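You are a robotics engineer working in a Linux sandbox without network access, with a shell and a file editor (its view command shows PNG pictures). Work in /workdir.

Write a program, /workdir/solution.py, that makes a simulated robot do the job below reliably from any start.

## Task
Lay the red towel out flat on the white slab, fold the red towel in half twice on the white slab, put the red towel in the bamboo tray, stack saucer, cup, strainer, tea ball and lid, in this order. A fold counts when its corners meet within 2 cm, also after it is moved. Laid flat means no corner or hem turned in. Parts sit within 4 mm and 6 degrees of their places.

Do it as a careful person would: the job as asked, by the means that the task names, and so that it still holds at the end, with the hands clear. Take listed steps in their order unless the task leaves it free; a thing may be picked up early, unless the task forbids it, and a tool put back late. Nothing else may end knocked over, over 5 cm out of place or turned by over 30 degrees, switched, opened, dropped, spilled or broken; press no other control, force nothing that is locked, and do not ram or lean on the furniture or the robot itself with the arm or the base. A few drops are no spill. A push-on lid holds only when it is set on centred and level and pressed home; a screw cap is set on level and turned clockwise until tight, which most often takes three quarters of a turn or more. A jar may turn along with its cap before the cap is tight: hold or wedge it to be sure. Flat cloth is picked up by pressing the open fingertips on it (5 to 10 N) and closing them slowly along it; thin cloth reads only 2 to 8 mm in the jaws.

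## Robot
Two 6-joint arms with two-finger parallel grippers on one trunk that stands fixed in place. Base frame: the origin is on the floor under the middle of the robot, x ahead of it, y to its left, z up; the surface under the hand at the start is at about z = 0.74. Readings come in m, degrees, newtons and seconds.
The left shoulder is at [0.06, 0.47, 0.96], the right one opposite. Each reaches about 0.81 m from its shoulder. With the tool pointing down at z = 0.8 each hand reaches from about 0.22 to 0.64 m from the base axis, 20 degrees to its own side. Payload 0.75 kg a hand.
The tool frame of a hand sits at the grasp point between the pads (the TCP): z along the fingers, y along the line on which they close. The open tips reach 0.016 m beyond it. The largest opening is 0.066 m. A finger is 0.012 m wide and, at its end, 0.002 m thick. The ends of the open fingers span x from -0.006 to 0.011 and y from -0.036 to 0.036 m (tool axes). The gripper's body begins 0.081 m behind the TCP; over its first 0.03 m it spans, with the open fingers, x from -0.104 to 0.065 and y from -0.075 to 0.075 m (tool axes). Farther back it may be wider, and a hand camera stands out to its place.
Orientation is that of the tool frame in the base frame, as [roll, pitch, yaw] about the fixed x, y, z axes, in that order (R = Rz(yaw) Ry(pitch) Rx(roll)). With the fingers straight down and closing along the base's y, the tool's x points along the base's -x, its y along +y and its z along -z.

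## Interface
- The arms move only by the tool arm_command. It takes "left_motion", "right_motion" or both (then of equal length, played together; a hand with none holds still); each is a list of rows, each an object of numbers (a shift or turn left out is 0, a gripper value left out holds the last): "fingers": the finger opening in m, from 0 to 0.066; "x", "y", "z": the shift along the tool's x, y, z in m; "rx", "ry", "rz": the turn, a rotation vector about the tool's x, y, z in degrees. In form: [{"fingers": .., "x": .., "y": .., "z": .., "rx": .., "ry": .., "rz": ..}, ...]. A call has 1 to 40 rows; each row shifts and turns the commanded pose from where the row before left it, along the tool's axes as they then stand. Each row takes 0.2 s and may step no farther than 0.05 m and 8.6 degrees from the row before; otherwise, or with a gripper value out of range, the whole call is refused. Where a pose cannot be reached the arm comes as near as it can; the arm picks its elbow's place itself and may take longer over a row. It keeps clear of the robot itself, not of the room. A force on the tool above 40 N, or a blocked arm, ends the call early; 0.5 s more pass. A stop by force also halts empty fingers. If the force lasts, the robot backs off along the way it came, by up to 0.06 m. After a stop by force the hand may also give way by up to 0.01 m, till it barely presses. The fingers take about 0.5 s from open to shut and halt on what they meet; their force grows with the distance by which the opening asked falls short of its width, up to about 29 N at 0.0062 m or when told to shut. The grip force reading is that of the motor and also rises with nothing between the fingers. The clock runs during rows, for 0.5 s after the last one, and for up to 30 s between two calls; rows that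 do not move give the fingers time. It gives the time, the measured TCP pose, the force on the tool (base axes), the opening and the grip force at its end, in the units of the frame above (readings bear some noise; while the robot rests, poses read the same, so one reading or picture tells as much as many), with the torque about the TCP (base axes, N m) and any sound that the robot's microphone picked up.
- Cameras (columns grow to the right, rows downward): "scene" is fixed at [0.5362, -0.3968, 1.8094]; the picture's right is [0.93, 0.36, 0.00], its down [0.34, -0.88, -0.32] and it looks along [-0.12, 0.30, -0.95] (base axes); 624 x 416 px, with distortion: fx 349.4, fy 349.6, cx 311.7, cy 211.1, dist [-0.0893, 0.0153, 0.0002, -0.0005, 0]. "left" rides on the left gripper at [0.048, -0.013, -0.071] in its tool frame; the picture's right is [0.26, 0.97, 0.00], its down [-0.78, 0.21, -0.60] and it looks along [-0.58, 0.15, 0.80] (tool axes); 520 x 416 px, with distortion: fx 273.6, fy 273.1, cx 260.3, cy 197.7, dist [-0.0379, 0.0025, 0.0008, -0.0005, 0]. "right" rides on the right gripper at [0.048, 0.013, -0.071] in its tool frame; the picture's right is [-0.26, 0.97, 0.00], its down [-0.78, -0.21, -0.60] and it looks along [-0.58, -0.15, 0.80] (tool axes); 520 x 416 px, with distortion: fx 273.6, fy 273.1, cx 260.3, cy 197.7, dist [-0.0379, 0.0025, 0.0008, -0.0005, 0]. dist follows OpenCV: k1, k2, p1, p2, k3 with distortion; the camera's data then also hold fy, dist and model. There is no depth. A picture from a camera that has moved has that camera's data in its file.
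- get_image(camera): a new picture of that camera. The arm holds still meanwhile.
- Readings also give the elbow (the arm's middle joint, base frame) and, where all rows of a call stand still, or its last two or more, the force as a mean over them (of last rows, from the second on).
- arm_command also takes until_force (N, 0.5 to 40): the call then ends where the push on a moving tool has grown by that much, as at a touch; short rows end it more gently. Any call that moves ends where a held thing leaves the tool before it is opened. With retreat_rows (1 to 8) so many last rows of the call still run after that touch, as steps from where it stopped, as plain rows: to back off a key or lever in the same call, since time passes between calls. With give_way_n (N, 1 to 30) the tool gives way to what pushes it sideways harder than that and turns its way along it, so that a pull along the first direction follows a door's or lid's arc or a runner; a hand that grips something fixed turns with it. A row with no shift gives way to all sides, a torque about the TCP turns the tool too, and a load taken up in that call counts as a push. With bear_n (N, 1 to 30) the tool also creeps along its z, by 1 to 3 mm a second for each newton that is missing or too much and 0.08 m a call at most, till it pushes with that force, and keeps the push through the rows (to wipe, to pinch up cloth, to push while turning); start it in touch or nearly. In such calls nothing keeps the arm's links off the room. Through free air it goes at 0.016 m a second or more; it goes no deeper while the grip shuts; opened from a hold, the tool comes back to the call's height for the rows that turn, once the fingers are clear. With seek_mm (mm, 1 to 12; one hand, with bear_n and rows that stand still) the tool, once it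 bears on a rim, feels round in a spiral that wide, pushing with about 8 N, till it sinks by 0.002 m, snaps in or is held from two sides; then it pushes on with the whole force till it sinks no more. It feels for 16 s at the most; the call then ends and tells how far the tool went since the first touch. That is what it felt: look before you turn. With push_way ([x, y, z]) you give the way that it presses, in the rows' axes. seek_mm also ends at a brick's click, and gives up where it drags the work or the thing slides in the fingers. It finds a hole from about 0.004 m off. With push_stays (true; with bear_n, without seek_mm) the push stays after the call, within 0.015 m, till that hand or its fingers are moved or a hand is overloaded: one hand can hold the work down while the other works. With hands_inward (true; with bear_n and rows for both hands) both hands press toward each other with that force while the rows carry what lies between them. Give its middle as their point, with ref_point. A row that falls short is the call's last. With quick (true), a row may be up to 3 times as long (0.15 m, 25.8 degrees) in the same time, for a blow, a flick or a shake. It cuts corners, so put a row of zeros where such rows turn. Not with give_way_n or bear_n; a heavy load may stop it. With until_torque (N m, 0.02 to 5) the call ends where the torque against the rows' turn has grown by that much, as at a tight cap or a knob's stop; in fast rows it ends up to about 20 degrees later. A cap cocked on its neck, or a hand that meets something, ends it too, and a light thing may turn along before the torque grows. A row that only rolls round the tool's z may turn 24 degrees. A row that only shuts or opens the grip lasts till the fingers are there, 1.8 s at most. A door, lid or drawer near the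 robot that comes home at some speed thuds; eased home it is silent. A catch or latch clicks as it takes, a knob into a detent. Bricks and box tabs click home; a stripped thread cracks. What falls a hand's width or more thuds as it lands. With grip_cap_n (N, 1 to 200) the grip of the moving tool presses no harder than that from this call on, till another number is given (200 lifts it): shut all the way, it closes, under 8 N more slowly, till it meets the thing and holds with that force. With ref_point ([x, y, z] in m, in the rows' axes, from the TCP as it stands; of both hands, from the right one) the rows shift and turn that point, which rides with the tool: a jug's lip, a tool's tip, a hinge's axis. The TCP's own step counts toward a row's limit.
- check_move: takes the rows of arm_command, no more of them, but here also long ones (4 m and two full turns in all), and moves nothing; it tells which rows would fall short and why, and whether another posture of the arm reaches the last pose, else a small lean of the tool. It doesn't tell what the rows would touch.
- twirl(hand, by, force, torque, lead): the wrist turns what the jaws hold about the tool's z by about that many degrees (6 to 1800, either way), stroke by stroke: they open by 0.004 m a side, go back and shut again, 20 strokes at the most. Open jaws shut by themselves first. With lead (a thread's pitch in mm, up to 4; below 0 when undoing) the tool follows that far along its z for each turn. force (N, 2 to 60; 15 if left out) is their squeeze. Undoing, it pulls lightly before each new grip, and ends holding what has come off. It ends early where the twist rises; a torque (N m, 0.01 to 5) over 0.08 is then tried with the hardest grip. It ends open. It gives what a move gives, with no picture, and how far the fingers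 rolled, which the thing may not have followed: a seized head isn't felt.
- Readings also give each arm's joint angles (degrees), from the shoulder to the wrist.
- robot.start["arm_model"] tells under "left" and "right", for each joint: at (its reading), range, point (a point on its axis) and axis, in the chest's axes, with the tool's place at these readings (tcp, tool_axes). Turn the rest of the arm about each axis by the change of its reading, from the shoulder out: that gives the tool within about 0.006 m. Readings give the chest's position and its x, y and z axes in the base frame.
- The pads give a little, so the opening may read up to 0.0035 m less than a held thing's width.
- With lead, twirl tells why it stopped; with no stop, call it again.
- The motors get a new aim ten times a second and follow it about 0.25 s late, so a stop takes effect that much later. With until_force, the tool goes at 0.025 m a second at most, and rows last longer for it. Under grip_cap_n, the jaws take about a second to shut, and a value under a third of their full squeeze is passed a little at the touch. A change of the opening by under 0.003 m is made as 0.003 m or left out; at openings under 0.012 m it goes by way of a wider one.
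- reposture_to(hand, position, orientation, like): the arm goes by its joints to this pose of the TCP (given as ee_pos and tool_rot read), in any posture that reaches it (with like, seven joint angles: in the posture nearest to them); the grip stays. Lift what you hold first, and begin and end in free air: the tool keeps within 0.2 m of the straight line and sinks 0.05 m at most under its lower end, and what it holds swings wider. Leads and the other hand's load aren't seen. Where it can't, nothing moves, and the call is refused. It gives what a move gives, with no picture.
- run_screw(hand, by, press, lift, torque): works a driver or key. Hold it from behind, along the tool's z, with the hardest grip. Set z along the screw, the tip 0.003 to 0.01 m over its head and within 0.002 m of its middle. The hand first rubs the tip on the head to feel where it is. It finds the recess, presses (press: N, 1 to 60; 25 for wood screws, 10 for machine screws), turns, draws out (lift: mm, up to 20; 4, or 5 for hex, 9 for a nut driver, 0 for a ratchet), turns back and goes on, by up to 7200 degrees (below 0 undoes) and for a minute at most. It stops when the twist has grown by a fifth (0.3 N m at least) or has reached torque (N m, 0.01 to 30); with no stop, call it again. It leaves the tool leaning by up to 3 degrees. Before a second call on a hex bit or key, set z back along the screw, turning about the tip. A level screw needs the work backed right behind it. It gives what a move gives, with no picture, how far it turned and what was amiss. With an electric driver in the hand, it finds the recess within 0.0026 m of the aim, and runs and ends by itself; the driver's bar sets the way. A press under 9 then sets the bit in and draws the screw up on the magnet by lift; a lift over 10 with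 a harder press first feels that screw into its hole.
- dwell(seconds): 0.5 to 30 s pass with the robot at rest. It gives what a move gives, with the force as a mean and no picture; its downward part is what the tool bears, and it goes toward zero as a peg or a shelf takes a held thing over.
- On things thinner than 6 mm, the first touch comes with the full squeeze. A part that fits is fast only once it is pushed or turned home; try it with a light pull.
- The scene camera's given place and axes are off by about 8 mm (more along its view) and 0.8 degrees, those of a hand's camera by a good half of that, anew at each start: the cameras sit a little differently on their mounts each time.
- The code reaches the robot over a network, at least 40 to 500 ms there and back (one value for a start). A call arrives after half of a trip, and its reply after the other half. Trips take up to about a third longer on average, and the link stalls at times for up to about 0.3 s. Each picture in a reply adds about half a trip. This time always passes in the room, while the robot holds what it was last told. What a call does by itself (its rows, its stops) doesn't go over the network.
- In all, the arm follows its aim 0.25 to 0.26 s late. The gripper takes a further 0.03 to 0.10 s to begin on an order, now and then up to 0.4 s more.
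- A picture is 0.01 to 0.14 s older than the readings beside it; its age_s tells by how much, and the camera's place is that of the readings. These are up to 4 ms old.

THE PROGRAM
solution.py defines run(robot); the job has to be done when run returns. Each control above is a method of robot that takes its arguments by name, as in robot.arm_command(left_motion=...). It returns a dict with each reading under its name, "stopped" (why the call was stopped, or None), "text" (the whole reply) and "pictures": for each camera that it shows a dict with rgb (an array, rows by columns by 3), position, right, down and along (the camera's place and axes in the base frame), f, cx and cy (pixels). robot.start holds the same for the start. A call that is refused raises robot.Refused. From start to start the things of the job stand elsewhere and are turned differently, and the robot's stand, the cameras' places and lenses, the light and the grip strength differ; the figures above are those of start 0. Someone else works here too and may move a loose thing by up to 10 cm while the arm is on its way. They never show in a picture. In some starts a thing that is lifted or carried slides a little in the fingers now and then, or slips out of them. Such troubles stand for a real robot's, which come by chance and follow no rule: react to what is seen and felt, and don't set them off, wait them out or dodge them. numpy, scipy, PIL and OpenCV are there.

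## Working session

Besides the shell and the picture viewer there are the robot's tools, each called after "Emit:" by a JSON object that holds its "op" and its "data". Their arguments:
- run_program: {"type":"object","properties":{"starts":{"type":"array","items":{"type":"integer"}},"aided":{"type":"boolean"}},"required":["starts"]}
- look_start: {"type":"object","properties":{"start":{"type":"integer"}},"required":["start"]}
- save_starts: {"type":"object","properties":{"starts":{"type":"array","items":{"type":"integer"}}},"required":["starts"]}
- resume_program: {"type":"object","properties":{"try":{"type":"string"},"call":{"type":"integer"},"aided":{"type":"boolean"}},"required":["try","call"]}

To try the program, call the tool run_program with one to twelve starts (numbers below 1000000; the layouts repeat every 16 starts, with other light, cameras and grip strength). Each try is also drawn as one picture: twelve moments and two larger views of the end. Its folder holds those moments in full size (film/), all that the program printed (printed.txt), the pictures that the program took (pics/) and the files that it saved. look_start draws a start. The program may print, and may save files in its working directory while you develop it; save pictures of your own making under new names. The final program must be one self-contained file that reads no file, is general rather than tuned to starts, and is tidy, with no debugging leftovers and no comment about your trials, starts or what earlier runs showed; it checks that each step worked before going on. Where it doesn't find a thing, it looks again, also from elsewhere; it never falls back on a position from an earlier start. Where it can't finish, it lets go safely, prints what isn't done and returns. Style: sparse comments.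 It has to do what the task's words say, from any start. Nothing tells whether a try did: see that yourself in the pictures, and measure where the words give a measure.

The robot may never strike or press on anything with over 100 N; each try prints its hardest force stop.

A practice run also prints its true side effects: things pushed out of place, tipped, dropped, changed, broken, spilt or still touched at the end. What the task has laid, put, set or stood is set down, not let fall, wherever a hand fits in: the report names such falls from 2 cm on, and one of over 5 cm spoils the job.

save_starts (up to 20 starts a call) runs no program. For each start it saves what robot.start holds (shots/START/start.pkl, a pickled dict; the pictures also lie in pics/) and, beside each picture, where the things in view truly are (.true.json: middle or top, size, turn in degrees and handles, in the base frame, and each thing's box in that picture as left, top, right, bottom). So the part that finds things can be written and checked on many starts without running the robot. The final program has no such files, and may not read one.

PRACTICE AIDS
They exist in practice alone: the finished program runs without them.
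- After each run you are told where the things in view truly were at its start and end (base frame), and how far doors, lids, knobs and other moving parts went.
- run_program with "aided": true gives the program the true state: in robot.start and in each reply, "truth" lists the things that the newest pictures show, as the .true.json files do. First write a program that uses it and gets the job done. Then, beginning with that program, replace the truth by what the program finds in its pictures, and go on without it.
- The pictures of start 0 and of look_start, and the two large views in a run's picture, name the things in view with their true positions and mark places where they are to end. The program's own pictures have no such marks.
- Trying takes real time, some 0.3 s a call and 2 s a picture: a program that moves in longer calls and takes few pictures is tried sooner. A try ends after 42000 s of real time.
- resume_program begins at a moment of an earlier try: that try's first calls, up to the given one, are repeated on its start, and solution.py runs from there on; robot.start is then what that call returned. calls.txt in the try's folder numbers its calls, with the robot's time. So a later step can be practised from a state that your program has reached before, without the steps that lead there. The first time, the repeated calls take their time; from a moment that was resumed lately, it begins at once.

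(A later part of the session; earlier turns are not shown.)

View /workdir/v/m.png

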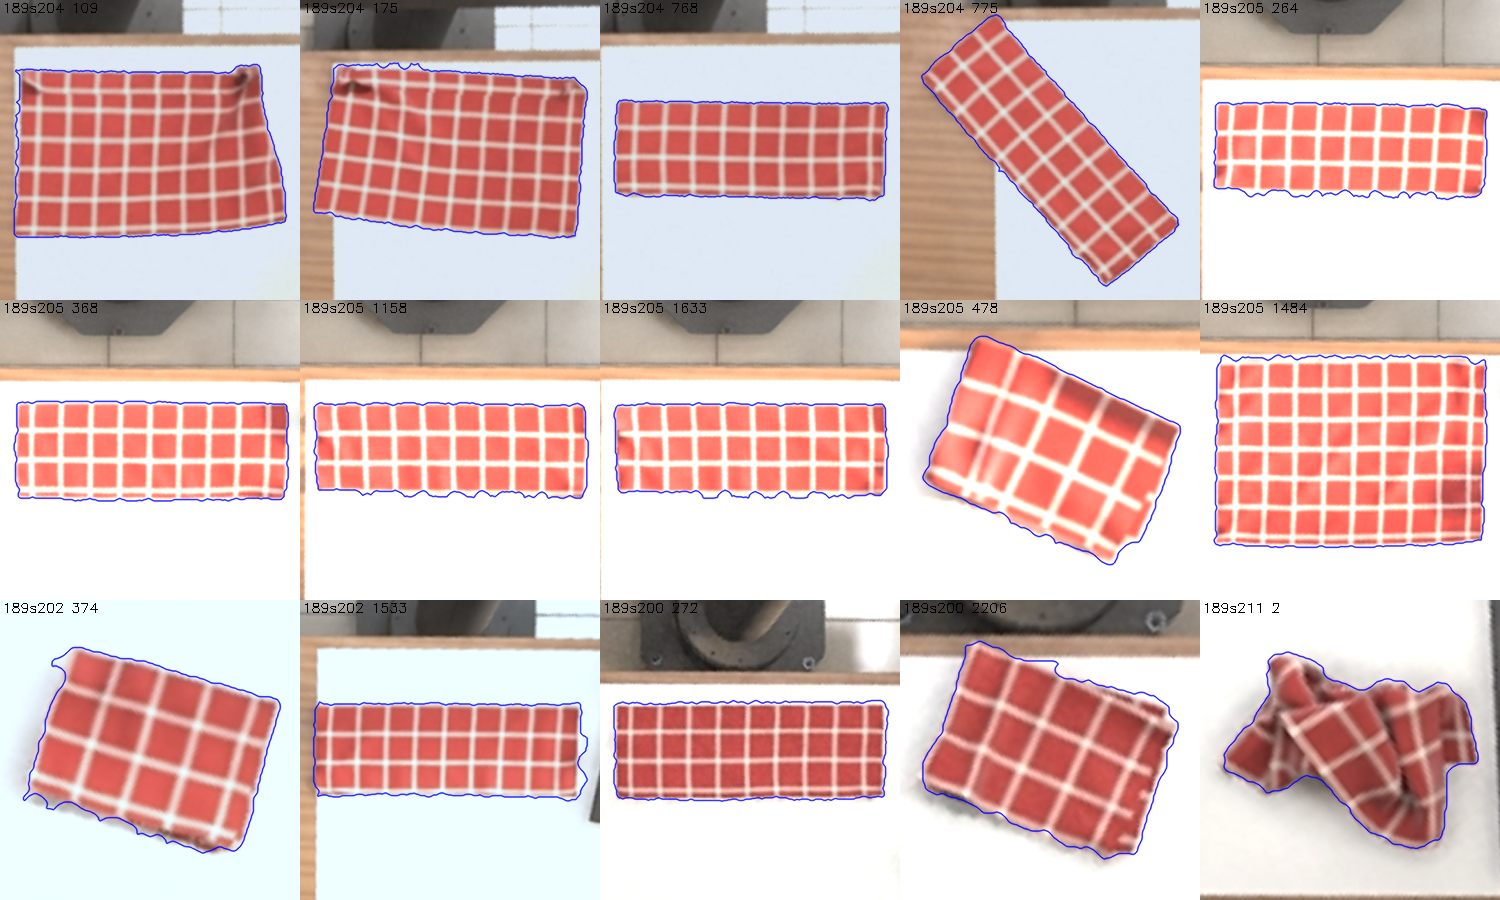

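```bash
cd /workdir && ls && wc -l src/*.py && cat src/cloth.py
```

```text
__pycache__
after.py
an1.py
an2.py
an3.py
an4.py
an5.py
an6.py
an7.py
an8.py
bl.py
bl2.py
bl3.py
both.py
callat.py
cat2.py
chain.py
colours.pkl
corners.pkl
corners.py
crop.py
cz.py
d1.py
d2.py
d3.py
dog.txt
dry.py
ears.py
ed.py
f1.py
f2.sh
final.py
first.py
first2.py
firsts.py
fz.py
g.py
hg.py
hp.py
hq.py
hs.py
hs2.py
hv.py
hz.py
ir.py
k1.py
k2.py
lay.py
lib.py
mk.sh
mont.py
moved.py
mt.py
off.py
old
p10.py
p11.py
p12.py
p13.py
p14.py
p2.py
p3.py
p3.sh
p4.py
p5.py
p6.py
p7.py
p8.py
p9.py
packets.pkl
peaks.pkl
pick.py
pics
pin.py
pv.py
q1.py
q10.py
q11.py
q12.py
q13.py
q14.py
q15.py
q16.py
q17.py
q18.py
q19.py
q2.py
q3.py
q4.py
q5.py
q6.py
q7.py
q8.py
q9.py
raw.py
rq.py
runs
sc.py
sh.py
shots
solution.py
src
start0
sum.py
sum.sh
surveys.pkl
sw.py
t1.py
t10.py
t11.py
t12.py
t13.py
t14.py
t15.py
t16.py
t17.py
t2.py
t3.py
t4.py
t5.py
t6.py
t7.py
t8.py
t9.py
tl.py
tu.py
tv.py
u1.py
u2.py
u3.py
u4.py
u5.py
u6.py
ul.py
v
variant.txt
wid.py
z.py
zh.py
zs.py
zz.py
   307 src/base.py
   132 src/calib.py
   124 src/cam.py
   167 src/cloth.py
   173 src/dev.py
    28 src/e1.py
    28 src/e10.py
    29 src/e11.py
    33 src/e12.py
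    15 src/e13.py
    29 src/e14.py
    27 src/e15.py
    30 src/e16.py
    32 src/e17.py
    23 src/e18.py
    20 src/e19.py
    53 src/e2.py
    17 src/e20.py
    15 src/e21.py
    38 src/e22.py
    29 src/e23.py
    23 src/e24.py
    11 src/e25.py
    31 src/e26.py
    21 src/e27.py
    13 src/e28.py
    16 src/e29.py
    17 src/e3.py
    23 src/e30.py
    23 src/e31.py
    16 src/e32.py
    36 src/e33.py
    14 src/e34.py
     4 src/e35.py
    26 src/e36.py
    18 src/e4.py
     7 src/e40.py
    10 src/e41.py
    24 src/e42.py
    17 src/e43.py
    37 src/e44.py
    15 src/e45.py
     7 src/e46.py
    26 src/e47.py
    38 src/e48.py
     7 src/e49.py
    44 src/e5.py
    21 src/e50.py
    28 src/e51.py
    31 src/e52.py
    34 src/e53.py
     8 src/e54.py
    25 src/e55.py
    46 src/e56.py
    13 src/e57.py
    23 src/e58.py
     9 src/e59.py
    53 src/e6.py
     9 src/e60.py
    18 src/e61.py
    20 src/e62.py
    10 src/e63.py
     9 src/e64.py
    14 src/e65.py
    22 src/e7.py
    35 src/e8.py
     8 src/e9.py
   403 src/flat.py
   124 src/fold.py
   173 src/fold_old.py
    57 src/main.py
   181 src/parts.py
   153 src/ridge.py
   313 src/tea.py
   311 src/tea_roll.py
   159 src/towel.py
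    74 src/tray.py
    73 src/x.py
  4330 total


# ---------------------------------------------------------------- seeing the towel

LONG, SHORT = 0.39, 0.27
STRIP, PACKET = (LONG, SHORT / 2), (SHORT / 2, LONG / 2)


def redness(rgb):
    r, g, b = np.moveaxis(rgb, -1, 0)
    return (r - g - 1.35 * np.maximum(g - b, 0)) / (r + 0.08)


class Top:
    """What a view shows of a level square, as seen from above: rows run along x, columns along y."""

    def __init__(self, view, centre, half, step):
        self.step, self.origin = step, np.asarray(centre, float) - [half, half, 0]
        n = int(2 * half / step)
        pixels = view.pixels(self.places(np.stack(np.meshgrid(np.arange(n), np.arange(n)), -1))).astype(np.float32)
        self.rgb = cv2.remap(view.rgb, pixels, None, cv2.INTER_LINEAR).astype(np.float32) / view.white
        self.seen = cv2.remap(view.clear, pixels, None, cv2.INTER_NEAREST) > 0

    @cached_property
    def open(self):
        return self.shaped(self.seen, cv2.MORPH_ERODE, 0.008)

    @cached_property
    def red(self):
        return redness(self.rgb)

    @cached_property
    def cloth(self):
        pink = self.shaped((self.red > 0.075) & (self.rgb[..., 0] - self.rgb[..., 1] > 0.03) & self.seen, cv2.MORPH_OPEN, 0.002)
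        red = self.shaped(pink & (self.red > 0.3), cv2.MORPH_OPEN, 0.004)
        away = cv2.distanceTransform(np.uint8(~red), cv2.DIST_L2, 5) * self.step
        slab = (away > 0.02) & (away < 0.04) & (self.rgb.min(2) > 0.7) & self.seen
        if slab.any():      # on a glaring slab the narrow hem shows only as a faint tint
            pink |= (away < 0.02) & (self.rgb[..., 0] > 0.975 * np.median(self.rgb[slab, 0])) & (self.red > np.median(self.red[slab]) + 0.03)
        return ndimage.binary_fill_holes(ndimage.binary_propagation(red, mask=self.shaped(pink & (away < 0.02), cv2.MORPH_CLOSE, 0.012)))

    @cached_property
    def points(self):
        return self.places(np.argwhere(self.cloth)[:, ::-1])

    @cached_property
    def rim(self):
        """Points of the cloth's outline where it is in plain view, and the ways into the cloth from them."""
        pieces = [np.zeros((2, 0, 3))]
        for line in self.outlines():
            inward = np.cross(UP, np.roll(line, -5, 0) - np.roll(line, 5, 0)) / 0.01
            pieces.append(np.array([line, inward])[:, self.value(self.open, line) > 0.99])
        return np.concatenate(pieces, 1)

    def shaped(self, mask, how, width):
        n = int(width / self.step) | 1
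        disc = cv2.getStructuringElement(cv2.MORPH_ELLIPSE, (n, n))
        return cv2.morphologyEx(mask.astype(np.uint8), how, disc, borderType=cv2.BORDER_CONSTANT, borderValue=0) > 0

    def places(self, pixels):
        pixels = np.asarray(pixels, float)
        return self.origin + self.step * np.stack([pixels[..., 1], pixels[..., 0], 0 * pixels[..., 0]], -1)

    def pixels(self, places):
        return (np.asarray(places, float) - self.origin)[..., 1::-1] / self.step

    def value(self, image, places):
        return sample(image.astype(np.float32), self.pixels(places))

    def outlines(self):
        """Of each piece of cloth, counter-clockwise, a point a millimetre."""
        for line in cv2.findContours(self.cloth.astype(np.uint8), cv2.RETR_EXTERNAL, cv2.CHAIN_APPROX_NONE)[0]:
            if cv2.contourArea(line) * self.step ** 2 > 5e-4:
                line = self.places(ndimage.gaussian_filter1d(line[:, 0].astype(float), 0.8, axis=0, mode='wrap'))
                line = np.r_[line, line[:1]]
                way = np.r_[0, np.cumsum(np.linalg.norm(np.diff(line, axis=0), axis=1))]
                yield np.array([np.interp(np.arange(0, way[-1], 0.001), way, k) for k in line.T]).T

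    def grain(self, places):
        """Heading of the stripes there, up to a quarter turn, and how clear it is."""
        smooth = cv2.GaussianBlur(self.red, (0, 0), 0.0008 / self.step)
        slope = self.value(cv2.Sobel(smooth, -1, 0, 1), places) + 1j * self.value(cv2.Sobel(smooth, -1, 1, 0), places)
        total = np.sum(slope ** 4 / (np.abs(slope) ** 2 + 1e-9))
        return np.degrees(np.angle(total)) / 4, abs(total) / (np.sum(np.abs(slope) ** 2) + 1e-9)


def angles_of(line, span):
    """The inner angle at each point of an outline, between the points that many before and after it."""
    ahead, behind = np.roll(line, -span, 0) - line, np.roll(line, span, 0) - line
    return np.degrees(np.arctan2(np.cross(ahead, behind)[:, 2], np.sum(ahead * behind, 1))) % 360


def straight(points):
    """Middle and direction of the line through the points, and how far they stray from it."""
    middle = points.mean(0)
    way = np.linalg.svd(points - middle)[2][0]
    way *= np.sign(way @ (points[-1] - points[0]))
    return middle, way, float(np.sqrt(np.mean(np.cross(points - middle, way)[:, 2] ** 2)))


class Corner:
    """Where two straight edges of the outline meet. flaw is under 1 for a corner of the towel; ear is how much of its tip is missing."""

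    def __init__(self, top, line, k):
        legs = [line[(k + s * np.arange(16, 46)) % len(line)] for s in (1, -1)]
        legs = [leg[top.value(top.open, leg) > 0.99] for leg in legs]
        self.flaw, self.point = np.inf, line[k]
        if min(map(len, legs)) < 12:
            return
        (p, a, bent_a), (q, b, bent_b) = map(straight, legs)
        self.point = p + a * np.cross(q - p, b)[2] / (np.cross(a, b)[2] + 1e-9)
        self.inward = unit(a + b)
        self.ear = float(np.linalg.norm(line - self.point, axis=1).min())
        steps = np.arange(0.008, 0.05, 0.001)
        inside = self.point + steps[:, None, None] * a + steps[:, None] * b
        grain, clear = top.grain(inside[top.value(top.cloth & top.open, inside) > 0.99])
        self.flaws = np.array([abs(np.degrees(np.arccos(np.clip(a @ b, -1, 1))) - 90) / 20, max(bent_a, bent_b) / 0.002, self.ear / 0.022,
                               abs(wrap(grain - heading(self.inward) - 45, 90)) / 14, (1 - clear) / 0.7])
        self.flaw = float(self.flaws.max() + 0.1 * self.flaws.sum()) / 1.3


def find_corners(top):
    found = []
    for line in top.outlines():
        angle = angles_of(line, 28)
        peaks = (angle < 135) & (angle == ndimage.minimum_filter1d(angle, 35, mode='wrap')) & (top.value(top.open, line) > 0.99)
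        found += [Corner(top, line, k) for k in np.nonzero(peaks)[0]]
    return sorted((c for c in found if c.flaw < 3), key=lambda c: c.flaw)


def box_of(top):
    """Corners of the least rectangle round the cloth, counter-clockwise."""
    box = np.array([at(p, top.origin[2]) for p in cv2.boxPoints(cv2.minAreaRect(top.points[:, :2].astype(np.float32)))])
    return box if np.cross(box[1] - box[0], box[2] - box[1])[2] > 0 else box[::-1]


class Sheet:
    """The cloth as a four-cornered shape of this size (across, along the heading about yaw).

    Corners run counter-clockwise from the far left one, and each side follows its corner.
    lack is what each side falls short of its length, waist the same between the sides (along, across); depth runs through the middle."""

    def __init__(self, top, size=(LONG, SHORT), yaw=0.0):
        line, box = max(top.outlines(), key=len), box_of(top)
        self.share = len(top.points) * top.step ** 2 / np.prod(size)
        self.yaw = yaw + wrap(heading(box[1] - box[0]) - yaw, 90)
        ends = [int(np.argmax(line @ direction(self.yaw + turn))) for turn in (45, 135, 225, 315)]
        sides = [np.roll(line, -a, 0)[:(b - a) % len(line) + 1] - line[a] for a, b in zip(ends, np.roll(ends, -1))]
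        self.corners, self.angles = line[ends], ndimage.minimum_filter1d(angles_of(line, 20), 9, mode='wrap')[ends]
        self.lack = np.tile(size[::-1], 2) - [np.linalg.norm(side[-1]) for side in sides]
        self.dents = np.array([np.abs(np.cross(side, unit(side[-1]))[:, 2]).max() for side in sides])
        self.lines = [straight(start + side[len(side) // 6:len(side) - len(side) // 6])[:2] for start, side in zip(self.corners, sides)]
        self.waist = [size[1 - k] - abs((self.lines[1 - k][0] - self.lines[3 - k][0]) @ direction(self.yaw + 90 * k)) for k in (0, 1)]
        far = line - self.lines[3][0]
        self.depth = np.cross(self.lines[3][1], far)[np.abs(far @ self.lines[3][1]) < 0.03, 2].max(initial=0)
        k = int(size[0] > size[1])
        self.yaw = yaw + wrap(heading(self.lines[k][1] - self.lines[k + 2][1]) - yaw, 90)
        self.middle = at(sum((self.lines[1 - k][0] + self.lines[3 - k][0]) @ way / 2 * way for k in (0, 1) for way in [direction(self.yaw + 90 * k)]), line[0, 2])
        along, across = (line @ about_z(np.radians(self.yaw))).T[:2]
        self.excess = np.array([[np.ptp(a[np.abs(b - spot) < 0.008]) - length for spot in np.linspace(b.max() - 0.022, b.min() + 0.022, 7)]
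                                for a, b, length in ((along, across, size[1]), (across, along, size[0]))])
        print('   sheet %.3f yaw %.0f' % (self.share, self.yaw), self.angles.round(), (self.lack * 1000).round(), (self.dents * 1000).round(), (np.array(self.waist) * 1000).round(), round(self.depth * 1000)) #D


def edge_between(left, right):
    """Middle, heading into the cloth and width."""
    return (left + right) / 2, heading(left - right) - 90, dist(left, right)
```

```bash
cd /workdir && cat src/main.py src/tray.py src/fold.py
```

```text
# ---------------------------------------------------------------- the job

def put_towel_away(rig):
    """Lays the towel flat, folds and stows it, and starts over whenever a step has not come out well."""
    was_flat = False
    for attempt in range(7):
        if rig.last['clock'] > LIMIT: break #D
        folded_before, was_flat, rig.leeway = was_flat, False, 0.0003 * attempt
        try:
            slide_tray(rig, aside(rig), 0.025)
            corners = flatten(rig, folded_before or attempt % 3 == 2)
            t = truth(rig, reply=rig.seen); print('FLAT', t and t['lies_open'], t and t['top_z'], rig.last['clock']) #D
            was_flat = True
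            return stow(rig, even_out(rig, second_fold(rig, first_fold(rig, corners))))
        except MISHAPS:
            failed(rig) #D
            put_down(rig)
    raise Trouble('it did not come out neatly folded')


def return_tray(rig):
    if rig.tray_home:
        slide_tray(rig, rig.tray_home, 0.012)
        layers(rig, 'RESULT', *rig.tray_home, False) #D
    park(rig, [rig.right])


def let_go_safely(rig):
    try:
        if rig.left.load:
            set_down(rig, rig.left, rig.left.load[0].home)
        put_down(rig)
    except MISHAPS:
        rig.left.load = None
        rig.fingers(rig.hands, OPEN)


def run(robot):
    rig = Rig(robot)
    rig = RIG #D
    steps = [(survey, 4, 'finding the slab, and with it the whole job'), (put_towel_away, 1, 'folding the towel into the tray'),
             (return_tray, 3, 'putting the tray back'), (stack, 3, 'stacking the tea things'), (park, 1, 'clearing the hands')]
    for step, tries, what in steps:
        for _ in range(tries):
            try:
                step(rig)
                break
            except MISHAPS as trouble:
                failed(rig) #D
                reason = str(trouble) or 'something slipped'
                let_go_safely(rig)
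        else:
            print(f'Not done: {what} ({reason}).')
            if step is survey:
                return


# ---------------------------------------------------------------- the tray

TRAY, WALL = (0.26, 0.2), 0.007


def find_box(top, mask, size):
    """Centre and heading of the rectangle of this size that mask fills best, and how well (1 at most)."""
    n = len(mask)
    inner = tuple(int(round(s / top.step)) | 1 for s in size[::-1])
    outer = tuple(s + 2 * int(0.012 / top.step) for s in inner)
    best = (-1.0, None, 0.0)
    for steps in (np.arange(-88.0, 90, 4), np.arange(-3, 3.1, 0.5)):
        for yaw in best[2] + steps:
            M = cv2.getRotationMatrix2D((n / 2, n / 2), -yaw, 1)
            level = cv2.warpAffine(mask.astype(np.float32), M, (n, n))
            a, b = (cv2.boxFilter(level, -1, k, normalize=False, borderType=cv2.BORDER_CONSTANT) for k in (inner, outer))
            score = a / np.prod(inner) - 0.5 * (b - a) / (np.prod(outer) - np.prod(inner))
            if score.max() > best[0]:
                spot = np.argwhere(score > score.max() - 0.005).mean(0)
                best = (score.max(), top.places(cv2.invertAffineTransform(M) @ [spot[1], spot[0], 1]), yaw)
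    return best[1], wrap(best[2] + 30, 180) - 30, best[0]


def tray_in(view, around):
    top = Top(view, around + 0.018 * UP, 0.4, 0.003)
    wood = top.seen & bamboo(cv2.GaussianBlur(top.rgb, (0, 0), 1))
    filled = ndimage.binary_fill_holes(top.shaped(wood | top.cloth, cv2.MORPH_CLOSE, 0.012))
    filled &= ndimage.distance_transform_edt(~top.shaped(wood, cv2.MORPH_OPEN, 0.009)) * top.step < 0.09
    centre, yaw, fit = find_box(top, np.where(top.seen, filled * (1 - 0.3 * top.cloth), 0.4), TRAY)
    print('   tray', centre, yaw, round(fit, 2)) #D
    return (at(centre, around[2]), yaw) if fit > 0.55 else None


def find_tray(rig):
    """Centre of the tray and heading of its long side."""
    h, beside = rig.right, rig.slab - [0, 0.38, 0]
    rough = tray_in(rig.look(), beside)
    spots = [rough[0] if rough else beside, beside + [0.1, -0.12, 0], beside + [0, 0.15, 0]]
    for _ in range(6):
        spot = spots.pop(0)
        rig.go({h: (*carry(h, spot + [-0.08, 0, 0.33], 0, 0), OPEN)}, rest=1)
        found = tray_in(rig.look(h), spot)
        if found and dist(found[0], spot) < 0.04:
            return found
        spots = [found[0]] + spots if found else spots + [spot]
    raise Trouble('the tray was not found')


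def slide_tray(rig, goal, within):
    """Draws the tray by the middle of its right rim to goal (centre, heading)."""
    h = rig.right
    for _ in range(5):
        now = find_tray(rig)
        if dist(now[0], goal[0]) < within and abs(now[1] - goal[1]) < 6:
            return
        stages = [[a + share * (b - a) for a, b in zip(now, goal)] for share in np.linspace(0, 1, 5)]
        (p, R), *path = [(c - (TRAY[1] - WALL) / 2 * direction(yaw + 90) + 0.011 * UP, tool(yaw)) for c, yaw in stages]
        rig.go({h: [(p + 0.1 * UP, R, 0.036), (p + 0.03 * UP,)]})
        rig.settle([h], 0.003)
        rig.go({h: (p,)}, step=0.012, free=False)
        rig.fingers([h], 0)
        if 0.003 < h.gap < 0.012:
            rig.tray_home = rig.tray_home or now
            rig.go({h: [(p + 0.002 * UP, R) for p, R in path]}, step=0.02, turn=4, free=False)
        rig.fingers([h], 0.024)
        rig.go({h: (h.goal[0] + 0.1 * UP,)})
    raise Trouble('the tray could not be moved')


def aside(rig):
    """The tray's place while the towel is worked on."""
    return np.array([max(rig.slab[0] - 0.1, 0.36), min(-0.52, rig.slab[1] - 0.48), rig.table]), TOWARD


# ---------------------------------------------------------------- folding

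ASLANT = -50.0      # heading of the strip for the second fold
TOWARD = -95.0      # heading in which the packet is drawn into the tray


def folded(rig, top, size, yaw, leeway=0.0):
    """The towel as it lies, if it has this size all along its sides."""
    sheet = Sheet(top, size, yaw)
    least, most = {STRIP: ([[-0.0045], [-0.001]], [[0.0105], [0.014]]), PACKET: ([[-0.01], [-0.005]], [[0.0115], [0.0108]])}[size]
    good = np.all(np.maximum(least - sheet.excess, sheet.excess - most) < leeway + rig.leeway)
    print('CHECK', good, (sheet.excess * 1000).round().astype(int).tolist()); t = layers(rig, 'FOLD', sheet.middle, sheet.yaw, False) #D
    if not good:
        raise Slip
    return sheet


def first_fold(rig, corners):
    """Pinches the towel up at the middles of its short edges and lays it down toward the robot. Gives the strip."""
    ridge = across(rig, corners[:2].mean(0), corners[2:].mean(0))
    layers(rig, 'flat', ridge.middle, ridge.yaw) #D
    ridge.take()
    ridge.hang(0.125, 30)
    ridge.lay([0.355, ridge.middle[1]], 180.0, 0.12, (45, 30, 25, ROLL))
    ridge.release()
    return folded(rig, stand_back(rig, 0.005), STRIP, 0.0)


def take_middle(rig, strip):
    """Turns the strip till both hands can pinch it up across its middle. Where they miss a layer, it is drawn smooth again."""
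    centre = at([min(near_hem(rig) + 0.168, 0.456), -0.095], rig.table)
    for ahead in (0.0005, 0.002, 0.0, 0.002, -0.001, 0.003, 0.001):
        for _ in range(3):
            if abs(strip.yaw - ASLANT) > 4 or dist(strip.middle, centre) > 0.017:
                strip = turn_strip(rig, strip, centre, ASLANT)
        layers(rig, 'spun', strip.middle + ahead * direction(strip.yaw - 90), strip.yaw - 90, False); print('   excess', (strip.excess * 1000).round().astype(int).tolist()) #D
        ridge = Ridge(rig, strip.middle + ahead * direction(strip.yaw - 90), strip.yaw - 90, {rig.left: 0.015 - SHORT / 4, rig.right: SHORT / 4 - 0.024}, 32)
        if ridge.pinch_both(0.005):
            return ridge
        ridge.spread(0.045, 0.005)
        strip = Sheet(stand_back(rig, 0.004), STRIP, ASLANT)
    raise Slip


def second_fold(rig, strip):
    """Lifts the strip by its middle and lays it down with the fold left standing."""
    ridge = take_middle(rig, strip)
    ridge.tighten(0.003)
    ridge.tools = {h: tool(90 * h.side, 36) for h in rig.hands}
    ridge.lead([(0, 0.035, 0)])
    ridge.show('raised', [rig.right]) #D
    ridge.hang(0.178, 28)
    ridge.middle, ridge.yaw = at([0.35, np.clip(rig.border - 0.2, -0.03, -0.01)], rig.table), -172.0
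    ridge.lead([(-0.15, 0.225, 0), (-0.02, 0.225, -35)], 0.02)      # bent to and fro, the layers hang close together
    ridge.lay(ridge.middle, ridge.yaw, 0.188, (50, 31, 18, 4), 0.011)
    ridge.show('laid', []) #D
    ridge.wheel((0.12, 0.064), -112.0, 0.014)
    ridge.show('steered', []) #D
    ridge.leave_standing()
    ridge.show('freed', [rig.right]) #D
    folded(rig, stand_back(rig, 0.005), PACKET, ridge.yaw)
    return ridge


def take_fold(rig, ridge):
    """Takes the packet by its raised fold with one hand."""
    ridge = Ridge(rig, ridge.middle - 0.006 * direction(ridge.yaw), ridge.yaw, {rig.right: 0.0})
    path = [astride(0.8 * gap, 0.004, gap) for gap in np.linspace(0.048, 0.012, 6)]
    for _ in range(3):
        ridge.move([astride(0.046, height, 0.048) for height in (0.07, 0.015)])
        rig.settle([rig.right], 0.002)
        ridge.move([astride(0.046, 0.004, 0.048)], step=0.005, free=False)
        ridge.show('before') #D
        ridge.move(path, step=0.006, free=False)
        ridge.move([astride(0.002, 0.006, 0)] * 2, free=False)
        ridge.show('shut'); print('   grip', rig.right.grip) #D
        if holds(rig.right):
            break
        ridge.middle = ridge.middle - 0.006 * direction(ridge.yaw)
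    squeeze(rig, [rig.right])
    return ridge


def even_out(rig, ridge):
    """Laying shifts the layers against each other. Lifted in level jaws till only their ends rest, they slide back."""
    ridge = take_fold(rig, ridge)
    ridge.lead([(0, 0.025, 48), (0, 0.04, 60), (-0.008, 0.06, 72), (-0.022, 0.08, 84), (-0.048, 0.11, 90), (-0.076, 0.14, 92), (-0.094, 0.159, 92)], rest=2, free=False)
    ridge.show('lifted', []) #D
    ridge.middle = ridge.middle + 0.012 * direction(ridge.yaw)
    ridge.lead([(-0.055, 0.11, 90), (-0.025, 0.08, 84), (-0.005, 0.04, 60), (0.005, 0.014, ROLL), (0, 0.014, 0)], free=False)
    ridge.leave_standing()
    ridge.show('evened', []) #D
    pat(rig, folded(rig, stand_back(rig, 0.005), PACKET, ridge.yaw, 0.003))
    return ridge


def pat(rig, packet):
    """Presses down the pile of corners."""
    h, inward = rig.right, inward_at(packet.corners, 1)
    spot = at(packet.corners[1] + 0.02 * inward, rig.table + 0.004)
    R = h.ease(spot, tool(h.bearing(spot) + wrap(heading(inward) + 90 - h.bearing(spot), 180)))
    rig.go({h: [(spot + height * UP, R, 0.02) for height in (0.08, 0.03)]})
    rig.go({h: (spot,)}, step=0.006, free=False)
    rig.go({h: (spot,)}, rest=2, press=5)
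    layers(rig, 'pressed', packet.corners[1], packet.yaw); rig.look(h, 'pressed') #D
    rig.go({h: (spot + 0.06 * UP, R)}, step=0.012)
    layers(rig, 'patted', packet.corners[1], packet.yaw); rig.look(h, 'patted') #D


def stow(rig, ridge):
    """Draws the packet into the tray over the near rim."""
    centre, yaw = find_tray(rig)
    ridge = take_fold(rig, ridge)
    ridge.steer(centre - 0.2 * direction(yaw), yaw, (0.02, 0.035, 0.05, 0.05), ROLL)
    ridge.show('entry') #D
    ridge.middle = centre
    ridge.lead([(-0.04, 0.05, ROLL), (0.02, 0.04, ROLL), (0.08, 0.014, ROLL)])
    ridge.show('down') #D
    ridge.middle = centre + 0.08 * direction(yaw) + 0.008 * UP
    ridge.release()
    rig.go({rig.right: (*carry(rig.right, centre + [0.033, 0.045, 0.25], -15, yaw), OPEN)}, rest=1)
    return folded(rig, with_towel(Top(rig.look(rig.right), centre + 0.012 * UP, 0.2, 0.001)), PACKET, yaw, 0.004)
```

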